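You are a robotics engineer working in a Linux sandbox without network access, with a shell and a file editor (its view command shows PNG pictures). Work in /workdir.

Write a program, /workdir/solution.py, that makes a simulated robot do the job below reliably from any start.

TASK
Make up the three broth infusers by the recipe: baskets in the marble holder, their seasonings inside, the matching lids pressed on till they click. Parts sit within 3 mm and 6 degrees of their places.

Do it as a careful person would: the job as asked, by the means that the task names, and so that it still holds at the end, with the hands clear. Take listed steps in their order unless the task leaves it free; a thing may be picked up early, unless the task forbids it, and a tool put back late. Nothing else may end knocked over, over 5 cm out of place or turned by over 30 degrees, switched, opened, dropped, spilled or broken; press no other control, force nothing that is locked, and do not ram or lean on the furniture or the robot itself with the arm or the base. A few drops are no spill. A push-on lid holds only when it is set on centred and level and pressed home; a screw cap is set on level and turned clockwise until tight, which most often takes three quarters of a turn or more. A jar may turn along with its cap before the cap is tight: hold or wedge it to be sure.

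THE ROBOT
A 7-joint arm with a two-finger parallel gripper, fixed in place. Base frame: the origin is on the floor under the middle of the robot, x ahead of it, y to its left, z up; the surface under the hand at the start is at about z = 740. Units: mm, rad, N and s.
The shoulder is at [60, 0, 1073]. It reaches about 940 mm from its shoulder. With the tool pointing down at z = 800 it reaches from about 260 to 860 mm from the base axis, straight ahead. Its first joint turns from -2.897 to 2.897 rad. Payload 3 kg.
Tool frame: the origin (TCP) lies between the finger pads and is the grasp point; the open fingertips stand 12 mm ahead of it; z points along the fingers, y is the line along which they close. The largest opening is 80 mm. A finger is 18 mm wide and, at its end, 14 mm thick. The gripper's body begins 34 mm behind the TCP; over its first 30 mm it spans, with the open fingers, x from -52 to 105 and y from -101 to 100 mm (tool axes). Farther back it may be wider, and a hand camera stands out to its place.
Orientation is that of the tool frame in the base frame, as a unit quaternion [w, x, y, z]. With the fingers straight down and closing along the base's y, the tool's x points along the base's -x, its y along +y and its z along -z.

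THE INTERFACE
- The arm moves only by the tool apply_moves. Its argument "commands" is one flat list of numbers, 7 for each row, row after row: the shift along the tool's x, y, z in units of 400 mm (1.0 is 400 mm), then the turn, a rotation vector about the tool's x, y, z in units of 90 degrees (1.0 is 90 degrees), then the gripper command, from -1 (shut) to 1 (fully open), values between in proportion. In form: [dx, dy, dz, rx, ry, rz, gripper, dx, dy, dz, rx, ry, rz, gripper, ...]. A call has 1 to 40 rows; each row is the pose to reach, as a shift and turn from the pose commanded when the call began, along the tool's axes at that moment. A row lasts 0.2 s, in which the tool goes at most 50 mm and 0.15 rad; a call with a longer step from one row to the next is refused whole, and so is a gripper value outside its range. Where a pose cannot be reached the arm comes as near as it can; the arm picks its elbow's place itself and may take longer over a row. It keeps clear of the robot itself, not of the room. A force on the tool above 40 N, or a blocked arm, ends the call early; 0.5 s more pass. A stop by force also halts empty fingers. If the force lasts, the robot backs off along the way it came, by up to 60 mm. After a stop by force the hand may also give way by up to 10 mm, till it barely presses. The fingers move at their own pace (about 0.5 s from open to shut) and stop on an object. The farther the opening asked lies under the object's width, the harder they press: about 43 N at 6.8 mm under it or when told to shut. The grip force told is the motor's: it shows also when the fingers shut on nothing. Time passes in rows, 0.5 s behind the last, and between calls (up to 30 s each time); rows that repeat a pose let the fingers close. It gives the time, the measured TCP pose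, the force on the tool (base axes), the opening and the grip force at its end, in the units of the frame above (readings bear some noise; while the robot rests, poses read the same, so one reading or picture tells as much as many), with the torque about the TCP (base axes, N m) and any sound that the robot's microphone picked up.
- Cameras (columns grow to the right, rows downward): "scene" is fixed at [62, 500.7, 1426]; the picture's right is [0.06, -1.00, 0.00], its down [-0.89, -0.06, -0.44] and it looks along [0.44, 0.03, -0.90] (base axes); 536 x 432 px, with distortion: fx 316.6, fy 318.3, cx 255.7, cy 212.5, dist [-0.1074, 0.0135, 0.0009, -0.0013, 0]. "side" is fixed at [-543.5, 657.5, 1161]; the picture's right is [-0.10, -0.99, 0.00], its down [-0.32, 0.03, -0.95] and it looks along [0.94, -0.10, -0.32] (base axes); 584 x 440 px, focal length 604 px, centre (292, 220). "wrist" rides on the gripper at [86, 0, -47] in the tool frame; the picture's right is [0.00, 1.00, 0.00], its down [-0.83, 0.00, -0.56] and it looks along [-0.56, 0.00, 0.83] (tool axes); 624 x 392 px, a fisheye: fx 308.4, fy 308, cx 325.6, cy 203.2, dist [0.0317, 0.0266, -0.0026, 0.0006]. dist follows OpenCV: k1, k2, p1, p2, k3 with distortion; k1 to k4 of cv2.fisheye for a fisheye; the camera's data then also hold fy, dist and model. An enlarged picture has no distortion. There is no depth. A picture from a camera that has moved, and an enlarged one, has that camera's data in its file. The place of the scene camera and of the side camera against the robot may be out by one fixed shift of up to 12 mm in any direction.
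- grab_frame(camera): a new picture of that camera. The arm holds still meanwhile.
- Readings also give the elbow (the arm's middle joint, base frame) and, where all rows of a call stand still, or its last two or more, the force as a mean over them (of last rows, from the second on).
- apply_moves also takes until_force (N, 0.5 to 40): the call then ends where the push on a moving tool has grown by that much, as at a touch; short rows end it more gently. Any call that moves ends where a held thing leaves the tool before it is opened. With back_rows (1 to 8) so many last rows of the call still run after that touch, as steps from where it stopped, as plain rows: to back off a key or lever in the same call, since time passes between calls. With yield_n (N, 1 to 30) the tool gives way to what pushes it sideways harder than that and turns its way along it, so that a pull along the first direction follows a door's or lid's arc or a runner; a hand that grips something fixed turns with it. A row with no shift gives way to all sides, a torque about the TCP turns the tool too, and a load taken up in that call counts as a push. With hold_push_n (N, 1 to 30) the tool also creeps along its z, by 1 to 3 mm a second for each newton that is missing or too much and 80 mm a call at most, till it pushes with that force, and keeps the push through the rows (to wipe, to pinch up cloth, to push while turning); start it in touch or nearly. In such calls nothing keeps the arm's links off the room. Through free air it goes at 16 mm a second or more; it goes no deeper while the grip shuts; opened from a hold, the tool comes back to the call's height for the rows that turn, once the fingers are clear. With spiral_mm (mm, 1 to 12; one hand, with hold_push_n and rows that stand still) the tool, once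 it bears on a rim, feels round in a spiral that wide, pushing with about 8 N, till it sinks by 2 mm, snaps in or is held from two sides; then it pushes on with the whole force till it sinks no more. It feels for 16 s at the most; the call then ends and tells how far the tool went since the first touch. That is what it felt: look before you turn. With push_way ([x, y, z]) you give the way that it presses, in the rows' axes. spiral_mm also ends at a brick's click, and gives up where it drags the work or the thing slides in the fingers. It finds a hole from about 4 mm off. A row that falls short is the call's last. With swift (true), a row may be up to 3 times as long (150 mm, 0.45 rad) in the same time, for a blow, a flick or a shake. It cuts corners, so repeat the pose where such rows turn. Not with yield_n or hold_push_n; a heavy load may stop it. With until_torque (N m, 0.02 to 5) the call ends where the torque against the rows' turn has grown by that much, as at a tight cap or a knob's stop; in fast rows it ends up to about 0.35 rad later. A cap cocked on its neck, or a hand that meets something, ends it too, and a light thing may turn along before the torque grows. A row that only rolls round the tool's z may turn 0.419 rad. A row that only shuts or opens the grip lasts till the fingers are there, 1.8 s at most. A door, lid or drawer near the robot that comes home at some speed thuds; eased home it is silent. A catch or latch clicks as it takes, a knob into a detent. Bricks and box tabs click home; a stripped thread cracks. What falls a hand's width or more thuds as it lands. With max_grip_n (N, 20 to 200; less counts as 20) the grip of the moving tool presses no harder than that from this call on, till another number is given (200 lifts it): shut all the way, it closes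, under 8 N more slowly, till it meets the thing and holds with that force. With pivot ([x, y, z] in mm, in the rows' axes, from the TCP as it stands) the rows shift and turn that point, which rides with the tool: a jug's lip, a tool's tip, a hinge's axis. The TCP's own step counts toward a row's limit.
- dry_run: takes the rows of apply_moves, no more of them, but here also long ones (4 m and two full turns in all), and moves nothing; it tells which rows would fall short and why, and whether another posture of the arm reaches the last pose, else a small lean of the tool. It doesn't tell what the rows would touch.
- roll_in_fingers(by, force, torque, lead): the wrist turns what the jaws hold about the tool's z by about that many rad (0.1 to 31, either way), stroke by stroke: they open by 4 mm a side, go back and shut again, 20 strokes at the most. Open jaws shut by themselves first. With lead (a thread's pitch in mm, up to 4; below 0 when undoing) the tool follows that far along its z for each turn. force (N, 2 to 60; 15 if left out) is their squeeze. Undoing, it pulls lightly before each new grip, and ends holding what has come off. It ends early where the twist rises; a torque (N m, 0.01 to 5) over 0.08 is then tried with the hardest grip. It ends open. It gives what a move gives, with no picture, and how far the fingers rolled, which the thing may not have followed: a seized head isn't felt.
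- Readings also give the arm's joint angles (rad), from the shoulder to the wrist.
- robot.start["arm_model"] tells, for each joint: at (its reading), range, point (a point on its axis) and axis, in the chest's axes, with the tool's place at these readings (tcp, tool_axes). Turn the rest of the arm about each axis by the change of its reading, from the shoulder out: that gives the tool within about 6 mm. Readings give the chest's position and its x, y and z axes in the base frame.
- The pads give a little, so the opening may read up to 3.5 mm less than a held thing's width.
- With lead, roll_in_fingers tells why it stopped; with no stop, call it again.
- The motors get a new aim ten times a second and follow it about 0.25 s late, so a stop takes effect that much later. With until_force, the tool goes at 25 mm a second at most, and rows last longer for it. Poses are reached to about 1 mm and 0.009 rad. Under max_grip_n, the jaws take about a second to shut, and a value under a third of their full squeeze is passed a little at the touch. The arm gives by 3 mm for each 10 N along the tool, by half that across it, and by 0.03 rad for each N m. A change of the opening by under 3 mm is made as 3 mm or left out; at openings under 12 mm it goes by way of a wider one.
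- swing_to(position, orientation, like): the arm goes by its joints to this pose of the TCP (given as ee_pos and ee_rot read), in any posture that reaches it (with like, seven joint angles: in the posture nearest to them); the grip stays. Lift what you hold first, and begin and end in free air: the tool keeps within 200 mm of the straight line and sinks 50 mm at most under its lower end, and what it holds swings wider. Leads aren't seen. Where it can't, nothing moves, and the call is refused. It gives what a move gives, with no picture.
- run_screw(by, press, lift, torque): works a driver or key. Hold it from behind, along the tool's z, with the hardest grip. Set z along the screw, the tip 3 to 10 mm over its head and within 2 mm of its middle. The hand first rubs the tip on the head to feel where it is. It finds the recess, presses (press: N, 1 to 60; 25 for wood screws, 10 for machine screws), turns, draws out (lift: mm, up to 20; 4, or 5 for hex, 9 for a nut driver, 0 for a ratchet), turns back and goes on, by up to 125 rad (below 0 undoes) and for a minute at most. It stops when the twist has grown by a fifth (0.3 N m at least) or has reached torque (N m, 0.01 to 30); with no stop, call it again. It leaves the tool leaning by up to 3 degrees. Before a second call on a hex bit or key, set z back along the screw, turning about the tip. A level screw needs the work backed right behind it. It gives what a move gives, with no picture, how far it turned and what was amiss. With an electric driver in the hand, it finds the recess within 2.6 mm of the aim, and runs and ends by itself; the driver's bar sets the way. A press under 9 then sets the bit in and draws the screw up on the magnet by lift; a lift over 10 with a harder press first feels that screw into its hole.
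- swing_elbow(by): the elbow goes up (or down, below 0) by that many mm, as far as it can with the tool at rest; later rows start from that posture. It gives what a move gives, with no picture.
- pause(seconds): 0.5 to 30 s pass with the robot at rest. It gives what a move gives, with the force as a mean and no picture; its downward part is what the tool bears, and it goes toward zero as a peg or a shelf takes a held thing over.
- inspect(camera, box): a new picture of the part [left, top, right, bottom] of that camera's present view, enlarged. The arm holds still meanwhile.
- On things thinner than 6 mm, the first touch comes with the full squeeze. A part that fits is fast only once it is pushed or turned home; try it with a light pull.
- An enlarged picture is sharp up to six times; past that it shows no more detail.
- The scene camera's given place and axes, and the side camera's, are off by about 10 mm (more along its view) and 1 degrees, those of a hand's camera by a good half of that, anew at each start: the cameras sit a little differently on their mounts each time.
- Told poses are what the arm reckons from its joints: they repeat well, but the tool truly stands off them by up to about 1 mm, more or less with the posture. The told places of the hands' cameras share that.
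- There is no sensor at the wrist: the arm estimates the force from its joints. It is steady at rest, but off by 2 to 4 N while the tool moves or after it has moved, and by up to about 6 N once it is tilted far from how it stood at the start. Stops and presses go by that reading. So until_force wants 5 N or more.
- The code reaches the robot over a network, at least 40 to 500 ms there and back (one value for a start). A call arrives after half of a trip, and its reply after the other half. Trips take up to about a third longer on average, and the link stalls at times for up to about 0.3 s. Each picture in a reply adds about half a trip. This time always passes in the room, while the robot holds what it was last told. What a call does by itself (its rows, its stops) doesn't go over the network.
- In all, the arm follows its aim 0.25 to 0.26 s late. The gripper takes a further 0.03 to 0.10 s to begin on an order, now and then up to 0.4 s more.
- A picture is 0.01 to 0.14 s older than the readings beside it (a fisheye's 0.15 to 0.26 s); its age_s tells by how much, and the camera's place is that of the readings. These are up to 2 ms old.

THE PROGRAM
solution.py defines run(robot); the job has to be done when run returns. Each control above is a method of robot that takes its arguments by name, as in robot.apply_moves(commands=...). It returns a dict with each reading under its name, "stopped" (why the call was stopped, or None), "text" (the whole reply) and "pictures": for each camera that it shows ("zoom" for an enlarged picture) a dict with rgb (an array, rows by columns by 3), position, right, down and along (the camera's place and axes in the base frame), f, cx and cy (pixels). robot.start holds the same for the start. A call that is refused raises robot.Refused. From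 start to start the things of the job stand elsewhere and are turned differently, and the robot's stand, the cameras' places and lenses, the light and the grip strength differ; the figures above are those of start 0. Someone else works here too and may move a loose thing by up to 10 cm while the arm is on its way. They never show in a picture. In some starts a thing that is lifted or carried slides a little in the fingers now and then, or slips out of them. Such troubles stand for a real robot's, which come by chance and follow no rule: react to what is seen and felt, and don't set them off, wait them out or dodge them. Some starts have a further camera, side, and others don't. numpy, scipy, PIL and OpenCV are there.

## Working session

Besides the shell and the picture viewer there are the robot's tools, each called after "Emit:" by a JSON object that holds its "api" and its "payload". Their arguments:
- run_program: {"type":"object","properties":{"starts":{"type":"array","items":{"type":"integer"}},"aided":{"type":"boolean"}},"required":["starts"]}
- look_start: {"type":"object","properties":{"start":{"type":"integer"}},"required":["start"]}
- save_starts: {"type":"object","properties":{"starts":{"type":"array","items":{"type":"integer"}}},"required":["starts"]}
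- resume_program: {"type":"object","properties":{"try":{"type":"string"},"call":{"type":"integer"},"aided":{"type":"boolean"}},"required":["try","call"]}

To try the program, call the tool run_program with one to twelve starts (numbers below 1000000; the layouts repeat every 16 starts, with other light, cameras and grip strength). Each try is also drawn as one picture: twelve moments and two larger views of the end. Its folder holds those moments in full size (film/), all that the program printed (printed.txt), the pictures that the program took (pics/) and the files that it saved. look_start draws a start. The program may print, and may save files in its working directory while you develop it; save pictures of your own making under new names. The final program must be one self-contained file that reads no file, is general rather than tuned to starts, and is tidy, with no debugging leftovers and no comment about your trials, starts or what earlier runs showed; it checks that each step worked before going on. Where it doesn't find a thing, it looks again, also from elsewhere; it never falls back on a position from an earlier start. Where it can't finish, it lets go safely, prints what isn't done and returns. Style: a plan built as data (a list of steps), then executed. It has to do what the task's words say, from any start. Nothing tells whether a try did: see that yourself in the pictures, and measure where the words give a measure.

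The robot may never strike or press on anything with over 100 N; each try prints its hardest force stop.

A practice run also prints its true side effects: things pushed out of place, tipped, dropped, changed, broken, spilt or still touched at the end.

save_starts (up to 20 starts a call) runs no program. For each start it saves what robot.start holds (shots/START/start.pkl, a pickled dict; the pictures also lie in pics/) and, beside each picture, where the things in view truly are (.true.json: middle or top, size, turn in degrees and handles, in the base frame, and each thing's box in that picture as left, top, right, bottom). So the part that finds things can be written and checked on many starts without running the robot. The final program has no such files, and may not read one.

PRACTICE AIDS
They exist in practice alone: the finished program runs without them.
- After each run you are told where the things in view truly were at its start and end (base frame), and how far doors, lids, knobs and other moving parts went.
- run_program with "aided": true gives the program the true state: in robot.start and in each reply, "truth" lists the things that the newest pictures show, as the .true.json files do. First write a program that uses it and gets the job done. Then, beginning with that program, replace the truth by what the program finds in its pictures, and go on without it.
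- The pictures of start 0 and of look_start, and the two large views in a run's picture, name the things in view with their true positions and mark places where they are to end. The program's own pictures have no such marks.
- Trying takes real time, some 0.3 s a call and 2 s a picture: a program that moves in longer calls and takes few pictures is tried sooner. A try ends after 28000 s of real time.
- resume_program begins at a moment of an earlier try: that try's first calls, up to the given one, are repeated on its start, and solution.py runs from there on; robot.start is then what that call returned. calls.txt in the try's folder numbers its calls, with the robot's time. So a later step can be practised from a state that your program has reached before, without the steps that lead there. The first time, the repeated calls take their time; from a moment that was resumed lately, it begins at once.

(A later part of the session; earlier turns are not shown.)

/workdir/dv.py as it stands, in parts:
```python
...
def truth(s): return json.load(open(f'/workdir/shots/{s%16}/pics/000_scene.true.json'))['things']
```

View /workdir/v/a.png

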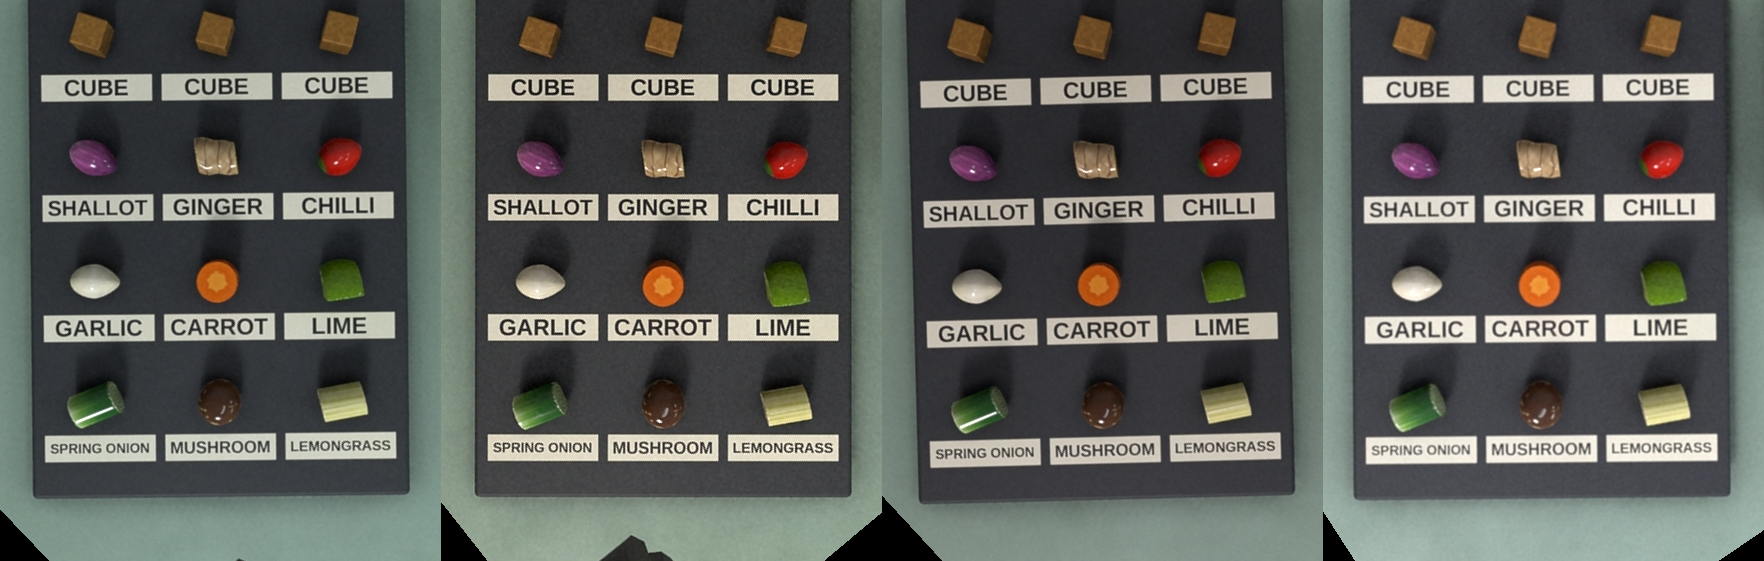

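```bash
cd /workdir && ls && for f in src/*.py; do echo "#### $f"; cat $f; done
```

```text
ba.py
cal6.pkl
dev_survey.py
dv.py
lib0.py
meas1.py
meas2.py
mont.py
mz.py
orth0.py
pics
runs
shots
solution.py
src
start0
t1.py
t2.py
t3.py
t4.py
t5.py
v
vis0.py
vl.py
x0.npy
#### src/00_head.py
import itertools
from dataclasses import dataclass, field

import cv2
import numpy as np
from scipy.ndimage import gaussian_filter1d
from scipy.optimize import least_squares
from scipy.spatial.transform import Rotation

SHOULDER = np.array([60.0, 0.0, 1073.0])
WRIST_BACK, WRIST_ASIDE = 207.0, 88.0
STRETCH = (290.0, 716.0)
ROLL = (-1.8, 3.5)
OPEN = 80.0
CAMERA_AT = np.array([85.8, 0.0, -47.6])
CAMERA_AXES = np.array([[0.0, -0.8277, -0.5612], [1.0, 0.0, 0.0], [0.0, -0.5612, 0.8277]])
TABLE = 740.0
HOLDER_TOP = TABLE + 30
WELL_U = {"yellow": -92.0, "red": 0.0, "green": 92.0}
LABEL_V, LABEL_HALF = -54.0, np.array([42.8, 17.25, 0.0])


#### src/10_geometry.py
# ---------------------------------------------------------------- geometry

def unit(angle):
    return np.array([np.cos(angle), np.sin(angle)])


def wrap(angle):
    return (angle + np.pi) % (2 * np.pi) - np.pi


def azimuth(point):
    return np.arctan2(point[1] - SHOULDER[1], point[0] - SHOULDER[0])


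def rotation(vector):
    return cv2.Rodrigues(np.asarray(vector, float))[0]


def up(height):
    return np.array([0.0, 0.0, height])


@dataclass
class Frame:
    """An upright frame: u runs to the right, v to the back, as seen from the robot."""
    origin: np.ndarray
    angle: float

    def world(self, local):
        return np.asarray(local, float) @ rotation(up(self.angle)).T + self.origin

    def local(self, world):
        return (np.asarray(world, float) - self.origin) @ rotation(up(self.angle))


@dataclass
class Pose:
    """A tool pose. yaw is the heading from the camera to the fingers and is not wrapped;
    lean is the level direction in which the fingers point, with the angle as its length."""
    at: np.ndarray
    yaw: float
    lean: np.ndarray = field(default_factory=lambda: np.zeros(2))

    @property
    def axes(self):
        return rotation([self.lean[1], -self.lean[0], 0]) @ rotation(up(self.yaw)) @ np.diag([-1.0, 1.0, -1.0])

    @classmethod
    def of(cls, at, axes, near_yaw):
        level = axes[:2, 2]
        lean = level / max(np.linalg.norm(level), 1e-9) * np.arccos(np.clip(-axes[2, 2], -1, 1))
        upright = rotation([lean[1], -lean[0], 0]).T @ axes
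        yaw = np.arctan2(-upright[1, 0], -upright[0, 0])
        return cls(np.array(at, float), near_yaw + wrap(yaw - near_yaw), lean)

    def shifted(self, by):
        return Pose(self.at + by, self.yaw, self.lean)

    def raised_to(self, z):
        return self.shifted(up(z - self.at[2]))

    def towards(self, other, share):
        return Pose(self.at + share * (other.at - self.at), self.yaw + share * (other.yaw - self.yaw),
                    self.lean + share * (other.lean - self.lean))

    def turn_to(self, other):
        return abs(other.yaw - self.yaw) + np.linalg.norm(other.lean - self.lean)

    def stretch(self):
        """How far the wrist has to stand from the shoulder."""
        finger = self.axes[:, 2]
        span = self.at - WRIST_BACK * finger - SHOULDER
        along = span @ finger
        return np.hypot(along, np.sqrt(span @ span - along ** 2) - WRIST_ASIDE)

    def reachable(self):
        roll = self.yaw - azimuth(self.at)
        return STRETCH[0] < self.stretch() < STRETCH[1] and ROLL[0] < roll < ROLL[1]


#### src/20_arm.py
# ---------------------------------------------------------------- the arm

class Trouble(Exception):
    """A step did not go as planned."""


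class Arm:
    """Moves the tool through absolute poses and keeps the last readings."""

    def __init__(self, robot):
        self.robot = robot
        self.reply = robot.start
        self.jaws = OPEN
        self.aim = Pose(np.zeros(3), 0.0)
        self.aim = self.pose

    @property
    def pose(self):
        w, x, y, z = self.reply["ee_rot"]
        return Pose.of(self.reply["ee_pos"], Rotation.from_quat([x, y, z, w]).as_matrix(), self.aim.yaw)

    @property
    def opening(self):
        return self.reply["opening"]

    @property
    def force(self):
        return np.array(self.reply["wrist_force"], float)

    def send(self, rows, **options):
        """One call. Returns whether it ran to its end."""
        axes, commands = self.aim.axes, []
        for row in rows:
            turn = Rotation.from_matrix(axes.T @ row.axes).as_rotvec()
            commands += [*((row.at - self.aim.at) @ axes / 400), *(turn / (np.pi / 2)), self.jaws / 40 - 1]
        self.reply = self.robot.apply_moves(commands=[float(value) for value in commands], **options)
        self.aim = rows[-1]
        if self.reply["stopped"] or "out of reach" in self.reply["text"]:
            self.aim = self.pose
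            return False
        return True

    def move(self, *goals, jaws=None, step=45.0, settle=0, **options):
        """Goes through the goals in straight lines. Returns whether it arrived."""
        self.jaws = self.jaws if jaws is None else float(np.clip(jaws, 0, OPEN))
        rows, last = [], self.aim
        for goal in goals:
            count = int(np.ceil(max(np.linalg.norm(goal.at - last.at) / step, last.turn_to(goal) / 0.14, 1)))
            rows += [last.towards(goal, (k + 1) / count) for k in range(count)]
            last = goal
        rows += [last] * settle
        while rows:
            count = next((k for k, row in enumerate(rows[:40]) if self.aim.turn_to(row) > 2.9), 40)
            if not self.send(rows[:count], **options):
                return False
            rows = rows[count:]
        return True


#### src/30_view.py
# ---------------------------------------------------------------- pictures

class View:
    """A picture of the hand camera. mount corrects the told camera pose (mm, then 1/300 rad)."""

    def __init__(self, picture, mount):
        self.picture = picture
        self.rgb = picture["rgb"]
        left, _, right = np.linalg.svd(np.stack([picture["right"], picture["down"], picture["along"]], 1))
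        self.told_axes, self.told_at = left @ right, np.array(picture["position"], float)
        self.correct(mount)

    def correct(self, mount):
        self.axes = self.told_axes @ rotation(mount[3:] / 300)
        self.at = self.told_at + self.told_axes @ mount[:3]

    def project(self, points):
        lens, seen = self.picture, (points - self.at) @ self.axes
        if lens.get("model") == "fisheye":
            off = np.hypot(seen[..., 0], seen[..., 1]) + 1e-9
            angle = np.minimum(np.arctan2(off, seen[..., 2]), 1.5)
            scale = angle * np.polyval([*lens["dist"][::-1], 1], angle ** 2) / off
        else:
            scale = 1 / np.maximum(seen[..., 2], 1e-3)
        return np.stack([lens["cx"] + lens["f"] * seen[..., 0] * scale,
                         lens["cy"] + lens.get("fy", lens["f"]) * seen[..., 1] * scale], -1)

    def sample(self, pixels):
        """Colours at a 2-d array of pixels; NaN outside the picture."""
        pixels = np.clip(pixels, -1e4, 1e4).astype(np.float32)
        return cv2.remap(self.rgb.astype(np.float32), pixels[..., 0], pixels[..., 1], cv2.INTER_LINEAR,
                         borderValue=(np.nan,) * 3)

    def plan(self, frame, half, cell):
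        """The picture laid out on the level plane of a frame: the cells' places and colours."""
        u, v = np.meshgrid(np.arange(-half[0], half[0] + 0.01, cell), np.arange(-half[1], half[1] + 0.01, cell))
        places = frame.world(np.stack([u, v, 0 * u], -1))
        return places, self.sample(self.project(places))


def tint(rgb, colour):
    """About 1 on plastic of that colour, in light or shade, and 0 or less elsewhere."""
    r, g, b = np.moveaxis(rgb, -1, 0)
    if colour == "red":
        lead = 2.2 * (r - g - np.abs(g - b))
    elif colour == "yellow":
        lead = 3.2 * (np.minimum(0.85 * r, 1.15 * g) - b)
    else:
        lead = 4.0 * (g - 1.15 * np.maximum(r, 0.8 * b))
    return lead / (r + g + b + 20)


def disc(radius):
    size = 2 * int(round(radius)) + 1
    return cv2.getStructuringElement(cv2.MORPH_ELLIPSE, (size, size))


def blobs(mask, least, most):
    """Masks of the connected patches whose number of cells lies between the two limits."""
    count, labels, stats, _ = cv2.connectedComponentsWithStats(mask.astype(np.uint8))
    return [labels == k for k in range(1, count) if least <= stats[k, cv2.CC_STAT_AREA] <= most]


def spot_holder(view):
    """The holder's rough frame: from a yellow patch, the way along which the labels' plain ends line up."""
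    places, colours = view.plan(Frame(np.array([*view.at[:2], HOLDER_TOP]), 0.0), (750, 750), 3.0)
    ends = np.array([[[u + 92 + side * along, v, 0] for along in (28, 33, 38) for v in (-2, 5, 12)]
                     for u in WELL_U.values() for side in (-1, 1)])
    best, most = None, 0.45
    for blob in blobs(tint(colours, "yellow") > 0.4, 1800 / 9, 4200 / 9):
        tries = [(Frame(places[blob].mean(0), angle), scale)
                 for angle in np.radians(np.arange(0, 360)) for scale in (0.95, 0.975, 1.0, 1.025, 1.05)]
        seen = view.sample(view.project(np.array([frame.world(ends * scale).reshape(-1, 3) for frame, scale in tries])))
        seen = seen.reshape(len(tries), 3, 2, -1, 3)
        shares = np.stack([np.clip(tint(seen[:, k], colour), 0, 0.8).mean(-1) for k, colour in enumerate(WELL_U)], 1)
        scores = np.nan_to_num(shares.min((1, 2)) + shares.mean((1, 2))) / 2
        if scores.max() > most:
            frame, scale = tries[scores.argmax()]
            best, most = Frame(frame.world([92 * scale, -LABEL_V, 0]), frame.angle), scores.max()
    return best


def camera_pose(target, yaw, tilt, distance):
    """The tool pose whose camera looks straight at the target from that distance."""
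    pose = Pose(np.zeros(3), yaw, tilt * unit(yaw))
    return pose.shifted(target - pose.axes @ (CAMERA_AT + distance * CAMERA_AXES[:, 2]))


#### src/40_fit.py
# ---------------------------------------------------------------- fitting outlines

@dataclass
class Outline:
    """Points on the edge of a coloured patch, with the directions out of the patch and along its edge."""
    points: np.ndarray
    outward: np.ndarray
    along: np.ndarray
    colour: str


def trace(view, outline, reach):
    """Where the outline lies in the picture: edge pixels, their normals and which of them were seen."""
    pixels = view.project(outline.points)
    normals = (view.project(outline.points + 0.1 * outline.along) - pixels)[:, ::-1] * [1, -1]
    side = np.sign(((view.project(outline.points + 0.1 * outline.outward) - pixels) * normals).sum(1))
    normals *= (side / (np.linalg.norm(normals, axis=1) + 1e-9))[:, None]
    steps = np.arange(-reach - 2, reach + 2.01, 0.5)
    profile = tint(view.sample(pixels[:, None] + normals[:, None] * steps[:, None]), outline.colour)
    fall = np.nan_to_num(-gaussian_filter1d(np.clip(profile, 0, 1.2), 2.0, axis=1, order=1, mode="nearest"))
    peak = np.clip(fall.argmax(1), 1, len(steps) - 2)
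    before, at, after = (fall[np.arange(len(peak)), peak + k] for k in (-1, 0, 1))
    offset = steps[peak] + 0.25 * np.clip((before - after) / (before - 2 * at + after - 1e-9), -2, 2)
    return pixels + normals * offset[:, None], normals, at > 0.04


def fit(model, guess, reaches, prior=None):
    """Fits model(values) -> [(view, outline)] to the pictures, searching ever nearer (in pixels).
    Returns the values and the share of outline points that lie on an edge."""
    values = np.array(guess, float)
    for reach in reaches:
        traces = [trace(view, outline, reach) for view, outline in model(values)]

        def misses(trial):
            return np.concatenate([((view.project(outline.points) - pixels) * normals).sum(1)[seen]
                                   for (view, outline), (pixels, normals, seen) in zip(model(trial), traces)])

        if sum(seen.sum() for _, _, seen in traces) < 12:
            return values, 0.0
        cost = misses if prior is None else lambda trial: np.r_[misses(trial), prior(trial)]
        step = least_squares(lambda change: cost(values + change), np.zeros(len(values)),
                             loss="cauchy", f_scale=max(1.0, reach / 4), max_nfev=25)
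        values = values + step.x
    return values, (np.abs(misses(values)) < 2.0).sum() / sum(len(seen) for _, _, seen in traces)


def label_outlines(holder):
    outward = np.repeat([[1.0, 0, 0], [-1, 0, 0], [0, 1, 0], [0, -1, 0]], 14, axis=0)
    along = np.cross(up(1), outward)
    edge = (outward + np.tile(np.linspace(-0.9, 0.9, 14), 4)[:, None] * along) * LABEL_HALF
    turn = rotation(up(holder.angle)).T
    return [Outline(holder.world(edge + [u, LABEL_V, 0.3]), outward @ turn, along @ turn, colour)
            for colour, u in WELL_U.items()]


def fit_holder(view, rough, reaches, play=0.01):
    """The holder's frame in one picture; play is how far its height may be off."""
    def model(values):
        return [(view, outline) for outline in label_outlines(Frame(values[:3], values[3] / 100))]

    guess = [*rough.origin, rough.angle * 100]
    values, share = fit(model, guess, reaches, lambda trial: (trial[2] - guess[2]) / play / 10)
    return Frame(values[:3], values[3] / 100), share


def calibrate(views, frames):
    """The camera's mount and the holder's frame that explain all pictures of the holder at once."""
    edges = [np.vstack([outline.points for outline in label_outlines(frame)])[::7] for frame in frames]
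    seen = [view.project(edge) for view, edge in zip(views, edges)]

    def misses(values):
        edge = np.vstack([outline.points for outline in label_outlines(Frame(values[:3], values[3] / 100))])[::7]
        for view in views:
            view.correct(values[4:])
        return np.concatenate([(view.project(edge) - pixels).ravel() for view, pixels in zip(views, seen)])

    def cost(values):
        return np.r_[misses(values), 8 * (values[2] - HOLDER_TOP), values[4:] / 3]

    values = least_squares(cost, [*frames[0].origin, frames[0].angle * 100, *np.zeros(6)]).x
    return values[4:], Frame(values[:3], values[3] / 100), np.sqrt(np.mean(misses(values) ** 2))
```

```bash
cd /workdir && for f in dv.py mz.py vl.py t2.py t4.py dev_survey.py; do echo "#### $f"; cat $f; done; ls runs; ls shots/0 shots/0/pics
```

```text
#### dv.py
import glob,json,pickle
for f in sorted(glob.glob('/workdir/src/*.py')): exec(compile(open(f).read(),f,'exec'))
from mz import mont
np.set_printoptions(precision=2,suppress=True,linewidth=170)
def loadpic(f):
    p=json.load(open(f[:-4]+'.json')); p={k:(np.array(v) if isinstance(v,list) else v) for k,v in p.items()}; p['rgb']=cv2.imread(f)[...,::-1].copy(); return p
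def u8(c,g=1.0): return np.clip(np.nan_to_num(c)*g,0,255).astype('u1')[...,::-1].copy()
def truth(s): return json.load(open(f'/workdir/shots/{s%16}/pics/000_scene.true.json'))['things']
#### mz.py
import sys,cv2,numpy as np
def mont(ims,out,cols=3,w=600,h=None):
    h=h or w
    def pad(i):
        o=np.zeros((h,w,3),np.uint8); s=min(h/i.shape[0],w/i.shape[1]); i=cv2.resize(i,None,fx=s,fy=s,interpolation=cv2.INTER_AREA if s<1 else cv2.INTER_CUBIC)[:h,:w]; o[:i.shape[0],:i.shape[1]]=i; return o
    I=[pad(i) for i in ims]
    while len(I)%cols: I.append(np.zeros((h,w,3),np.uint8))
    cv2.imwrite(out,np.vstack([np.hstack(I[k:k+cols]) for k in range(0,len(I),cols)]))
if __name__=='__main__':
    cols,w,h=map(int,sys.argv[1:4])
    mont([cv2.imread(f) for f in sys.argv[4:]],'v/a.png',cols,w,h)
#### vl.py
import sys,pickle,cv2,numpy as np
from mz import mont
L=pickle.load(open(sys.argv[1],'rb')); cols,w,h=map(int,sys.argv[2:5]); tags=sys.argv[5:]
ims=[]
for e in L:
    if not tags or e['tag'] in tags:
        im=e['pic']['rgb'][...,::-1].copy(); cv2.putText(im,e['tag'],(5,25),0,0.8,(0,255,255),2); ims.append(im)
mont(ims,'v/a.png',cols,w,h)
#### t2.py
from dv import *
import time
def calib(L,verbose=True,tags=None):
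    D={e['tag']:e for e in L}; mount=np.zeros(6)
    V=[View(D[t]['pic'],mount) for t in (tags or [f'c{i}' for i in range(6)]) if t in D]
    F=[]
    for v in V:
        H=spot_holder(v); H,sh=fit_holder(v,H,(10,5),play=10); H.angle=wrap(H.angle); F.append(H)
    for it in range(2):
        mount,H,rms=calibrate(V,F)
        R=[fit_holder(v,H,(5,3),play=10) for v in V]; F=[r[0] for r in R]
    if verbose: print(mount,H.origin,round(H.angle,4),'rms',round(rms,2),'shares',np.array([r[1] for r in R]),'\n   ',' '.join(str(H.local(f.origin).round(1)) for f in F))
    return mount,H
if __name__=='__main__':
    out={}
    for s in (2,3,4,6,9,10):
        t=time.time(); L=pickle.load(open(f'runs/006_start{s}/log.pkl','rb')); m,H=calib(L); out[s]=(m,H.origin,H.angle)
    pickle.dump(out,open('cal6.pkl','wb'))
#### t4.py
from dv import *
cal=pickle.load(open('cal6.pkl','rb'))
def rays(v,uv):
    p=v.picture; uv=np.array(uv,float).reshape(-1,1,2)
    if p.get('model')=='fisheye': q=cv2.fisheye.undistortPoints(uv,np.array([[p['f'],0,p['cx']],[0,p['fy'],p['cy']],[0,0,1]]),np.array(p['dist']))[:,0]
    else: q=(uv[:,0]-[p['cx'],p['cy']])/p['f']
    d=np.c_[q,np.ones(len(q))]@v.axes.T; return d/np.linalg.norm(d,axis=1)[:,None]
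def tri(V,uvs):
    A=np.zeros((3,3)); b=np.zeros(3)
    for v,uv in zip(V,uvs): d=rays(v,uv)[0]; M=np.eye(3)-np.outer(d,d); A+=M; b+=M@v.at
    X=np.linalg.solve(A,b); return X,max(np.linalg.norm(v.project(X)-uv) for v,uv in zip(V,uvs))
if __name__=='__main__':
  ims=[]
  for s in (9,3,6):
    L={e['tag']:e for e in pickle.load(open(f'runs/006_start{s}/log.pkl','rb'))}; m,o,a=cal[s]; H=Frame(o,a)
    V=[View(L[t]['pic'],m) for t in ('s1','c0f','c1f','c2f','c3f','c4f','c5f','bd','bn')]
    sift=cv2.SIFT_create(); F=[sift.detectAndCompute(cv2.cvtColor(v.rgb,cv2.COLOR_RGB2GRAY),None) for v in V]; P=[]
    for i in range(len(V)):
        for j in range(i):
            if np.linalg.norm(V[i].at-V[j].at)<60: continue
            for x,y in cv2.BFMatcher().knnMatch(F[i][1],F[j][1],k=2):
                if x.distance<0.7*y.distance:
                    X,e=tri([V[i],V[j]],[F[i][0][x.queryIdx].pt,F[j][0][x.trainIdx].pt])
                    if e<0.6: P.append(H.local(X)+[0,0,30])
    P=np.array(P); Q=P[(P[:,1]>70)&(P[:,2]>10)&(P[:,2]<300)&(abs(P[:,0]+100)<200)]
    r=least_squares(lambda p:p[0]+p[1]*Q[:,0]+p[2]*Q[:,2]-Q[:,1],[100,0,.6],loss='cauchy'); p=r.x; ang=np.arctan(p[1]); lean=np.arctan(p[2]*np.cos(ang))
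    print(s,len(Q),p,np.degrees([ang,lean]))
    C=Frame(H.world([0,p[0],-30]),H.angle+ang)
    u,w=np.meshgrid(np.arange(-400,200.),np.arange(340,-30,-1.)); X=C.world(np.stack([u,w*np.sin(lean),w*np.cos(lean)],-1))
    for v in (V[2],V[3]):
        im=u8(v.sample(v.project(X)))
        for k in range(0,600,50): cv2.line(im,(k,360),(k,370),(0,255,255))
        for k in range(340,0,-50): cv2.line(im,(0,k),(10,k),(0,255,255))
        ims.append(im)
    if s==9:
        v=V[7]; print('tamper foot',H.local(v.at+rays(v,[193,99])[0]*(740-v.at[2])/rays(v,[193,99])[0][2]), 'top',[ (H.local(x)+[0,0,30],e) for x,e in [tri([V[7],V[0]],[np.array([143,66]),np.array([561,313])])]])
  mont(ims,'v/a.png',3,600,370)
#### dev_survey.py
import pickle
def run(robot):
    arm=Arm(robot); log=[]; mount=np.zeros(6)
    def shot(tag,box=None):
        r=robot.grab_frame(camera='wrist') if box is None else robot.inspect(camera='wrist',box=box)
        p=list(r['pictures'].values())[0]; log.append(dict(tag=tag,pic=p,reply={k:v for k,v in arm.reply.items() if k not in('pictures','text')},aim=(arm.aim.at,arm.aim.yaw,arm.aim.lean))); return View(p,mount)
    def go(p,settle=3):
        if not p.reachable(): open('unreach.txt','a').write(f'{p} {p.stretch()}\n'); return False
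        if not arm.move(p,settle=settle): print('stop',arm.reply['text'][:200])
        return True
    def survey(az): return Pose(np.r_[SHOULDER[:2]+430*unit(az),1080],az)
    az=azimuth(arm.aim.at)
    for d in (0,-0.6,0.6):
        go(survey(az+d)); H=spot_holder(shot('s0'))
        if H: break
    go(survey(azimuth(H.origin))); H=spot_holder(shot('s1'))
    back=H.angle+np.pi/2; mid=H.world([0,-35,0]); Z=[185,63,465,343]
    for i,(rel,tilt,d) in enumerate([(-1.3,0,300),(0,0,300),(0,-0.35,270),(1.3,0,300),(2.2,-0.3,300),(3.0,-0.45,300)]):
        if go(camera_pose(mid,back+rel,tilt,d)): shot(f'c{i}',Z); shot(f'c{i}f')
    for tag,loc,tilt,d in (('pr',[270,-130,-30],-0.4,360),('pf',[270,30,-30],-0.59,330),('bd',[-260,-60,-18],-0.55,320)):
        t=H.world(loc)
        for k in range(8):
            p=camera_pose(t,azimuth(t)+np.pi,tilt,d)
            if p.reachable(): break
            t=t-np.r_[unit(azimuth(t))*15,0]
        if go(p): shot(tag); shot(tag+'z',[165,43,485,363])
    t=H.world([-260,-60,-18]); go(camera_pose(t,azimuth(t),0,340)); shot('bn'); shot('bnz',[175,53,475,353])
    pickle.dump(log,open('log.pkl','wb'))
002_start0
003_start0
004_start0
005_start0
006_start1
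006_start10
006_start11
006_start12
006_start2
006_start3
006_start4
006_start5
006_start6
006_start7
006_start8
006_start9
shots/0:
pics
start.pkl

shots/0/pics:
000_scene.json
000_scene.png
000_scene.true.json
000_side.json
000_side.png
000_side.true.json
000_wrist.json
000_wrist.png
000_wrist.true.json
```

View /workdir/start0/pics/000_scene.png

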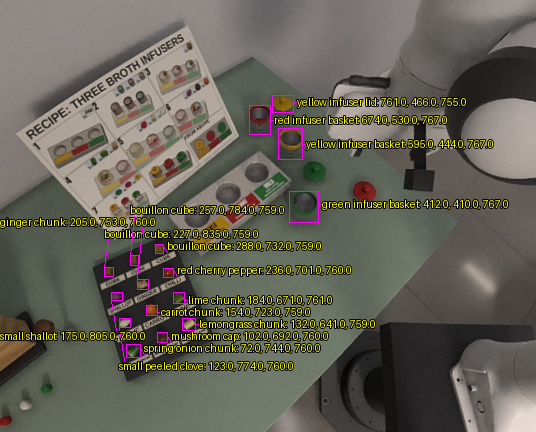

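```bash
cd /workdir && python vl.py runs/006_start9/log.pkl 3 624 400 s1 c0f c3f c4f pr pf bd bn c1f && python - <<'E'
from dv import *
for s in (0,9):
    for t in truth(s): print(s,{k:(np.round(v,1).tolist() if isinstance(v,(list,float)) else v) for k,v in t.items() if k!='box'})
E
```

```text
0 {'name': 'yellow infuser basket', 'centre': [595.0, 444.0, 767.0], 'size': [58.0, 58.0, 55.0], 'yaw': -42.0, 'tilt': 0, 'foot_top_z': [740.0, 795.0]}
0 {'name': 'bouillon cube', 'centre': [227.0, 835.0, 759.0], 'size': [15.0, 15.0, 15.0], 'yaw': -78.0, 'tilt': 0, 'foot_top_z': [752.0, 767.0]}
0 {'name': 'ginger chunk', 'centre': [205.0, 753.0, 760.0], 'size': [22.0, 18.0, 15.0], 'yaw': -65.0, 'tilt': 1, 'foot_top_z': [752.0, 767.0]}
0 {'name': 'lime chunk', 'centre': [184.0, 671.0, 761.0], 'size': [18.0, 18.0, 17.0], 'yaw': -52.0, 'tilt': 0, 'foot_top_z': [752.0, 769.0]}
0 {'name': 'spring onion chunk', 'centre': [72.0, 744.0, 760.0], 'size': [22.0, 16.0, 15.0], 'yaw': -39.0, 'tilt': 0, 'foot_top_z': [752.0, 767.0]}
0 {'name': 'red infuser basket', 'centre': [674.0, 530.0, 767.0], 'size': [58.0, 58.0, 55.0], 'yaw': -40.0, 'tilt': 0, 'foot_top_z': [740.0, 795.0]}
0 {'name': 'bouillon cube', 'centre': [257.0, 784.0, 759.0], 'size': [15.0, 15.0, 15.0], 'yaw': -76.0, 'tilt': 0, 'foot_top_z': [752.0, 767.0]}
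0 {'name': 'small peeled clove', 'centre': [123.0, 774.0, 760.0], 'size': [24.0, 17.0, 15.0], 'yaw': -63.0, 'tilt': 0, 'foot_top_z': [752.0, 767.0]}
0 {'name': 'lemongrass chunk', 'centre': [132.0, 641.0, 759.0], 'size': [22.0, 16.0, 15.0], 'yaw': -50.0, 'tilt': 0, 'foot_top_z': [752.0, 767.0]}
0 {'name': 'red cherry pepper', 'centre': [236.0, 701.0, 760.0], 'size': [22.0, 18.0, 17.0], 'yaw': -37.0, 'tilt': 0, 'foot_top_z': [752.0, 769.0]}
0 {'name': 'green infuser basket', 'centre': [412.0, 410.0, 767.0], 'size': [58.0, 58.0, 55.0], 'yaw': -74.0, 'tilt': 0, 'foot_top_z': [740.0, 795.0]}
0 {'name': 'bouillon cube', 'centre': [288.0, 732.0, 759.0], 'size': [15.0, 15.0, 15.0], 'yaw': -74.0, 'tilt': 0, 'foot_top_z': [752.0, 767.0]}
0 {'name': 'carrot chunk', 'centre': [154.0, 723.0, 759.0], 'size': [20.0, 20.0, 15.0], 'yaw': -61.0, 'tilt': 0, 'foot_top_z': [752.0, 767.0]}
0 {'name': 'mushroom cap', 'centre': [102.0, 692.0, 760.0], 'size': [21.0, 21.0, 16.0], 'yaw': -48.0, 'tilt': 0, 'foot_top_z': [752.0, 767.0]}
0 {'name': 'small shallot', 'centre': [175.0, 805.0, 760.0], 'size': [24.0, 16.0, 16.0], 'yaw': -85.0, 'tilt': 0, 'foot_top_z': [752.0, 768.0]}
0 {'name': 'yellow infuser lid', 'centre': [761.0, 466.0, 755.0], 'size': [59.0, 59.0, 30.0], 'yaw': -21.0, 'tilt': 0, 'foot_top_z': [740.0, 770.0]}
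9 {'name': 'yellow infuser basket', 'centre': [580.0, 448.0, 767.0], 'size': [58.0, 58.0, 55.0], 'yaw': -51.0, 'tilt': 0, 'foot_top_z': [740.0, 795.0]}
9 {'name': 'bouillon cube', 'centre': [204.0, 835.0, 759.0], 'size': [15.0, 15.0, 15.0], 'yaw': -64.0, 'tilt': 0, 'foot_top_z': [752.0, 767.0]}
9 {'name': 'ginger chunk', 'centre': [203.0, 750.0, 760.0], 'size': [22.0, 18.0, 15.0], 'yaw': -51.0, 'tilt': 1, 'foot_top_z': [752.0, 767.0]}
9 {'name': 'lime chunk', 'centre': [202.0, 665.0, 761.0], 'size': [18.0, 18.0, 17.0], 'yaw': -38.0, 'tilt': 0, 'foot_top_z': [752.0, 769.0]}
9 {'name': 'spring onion chunk', 'centre': [75.0, 709.0, 760.0], 'size': [22.0, 16.0, 15.0], 'yaw': -25.0, 'tilt': 0, 'foot_top_z': [752.0, 767.0]}
9 {'name': 'red infuser basket', 'centre': [623.0, 592.0, 767.0], 'size': [58.0, 58.0, 55.0], 'yaw': -17.0, 'tilt': 0, 'foot_top_z': [740.0, 795.0]}
9 {'name': 'bouillon cube', 'centre': [246.0, 792.0, 759.0], 'size': [15.0, 15.0, 15.0], 'yaw': -62.0, 'tilt': 0, 'foot_top_z': [752.0, 767.0]}
9 {'name': 'small peeled clove', 'centre': [118.0, 751.0, 760.0], 'size': [24.0, 17.0, 15.0], 'yaw': -49.0, 'tilt': 0, 'foot_top_z': [752.0, 767.0]}
9 {'name': 'lemongrass chunk', 'centre': [159.0, 623.0, 759.0], 'size': [22.0, 16.0, 15.0], 'yaw': -36.0, 'tilt': 0, 'foot_top_z': [752.0, 767.0]}
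9 {'name': 'red cherry pepper', 'centre': [245.0, 707.0, 760.0], 'size': [22.0, 18.0, 17.0], 'yaw': -23.0, 'tilt': 0, 'foot_top_z': [752.0, 769.0]}
9 {'name': 'green infuser basket', 'centre': [447.0, 313.0, 767.0], 'size': [58.0, 58.0, 55.0], 'yaw': -10.0, 'tilt': 0, 'foot_top_z': [740.0, 795.0]}
9 {'name': 'bouillon cube', 'centre': [288.0, 749.0, 759.0], 'size': [15.0, 15.0, 15.0], 'yaw': -60.0, 'tilt': 0, 'foot_top_z': [752.0, 767.0]}
9 {'name': 'carrot chunk', 'centre': [160.0, 708.0, 759.0], 'size': [20.0, 20.0, 15.0], 'yaw': -47.0, 'tilt': 0, 'foot_top_z': [752.0, 767.0]}
9 {'name': 'mushroom cap', 'centre': [117.0, 666.0, 760.0], 'size': [21.0, 21.0, 16.0], 'yaw': -34.0, 'tilt': 0, 'foot_top_z': [752.0, 767.0]}
9 {'name': 'small shallot', 'centre': [161.0, 793.0, 760.0], 'size': [24.0, 16.0, 16.0], 'yaw': -71.0, 'tilt': 0, 'foot_top_z': [752.0, 768.0]}
9 {'name': 'yellow infuser lid', 'centre': [714.0, 466.0, 755.0], 'size': [59.0, 59.0, 30.0], 'yaw': -74.0, 'tilt': 0, 'foot_top_z': [740.0, 770.0]}
```

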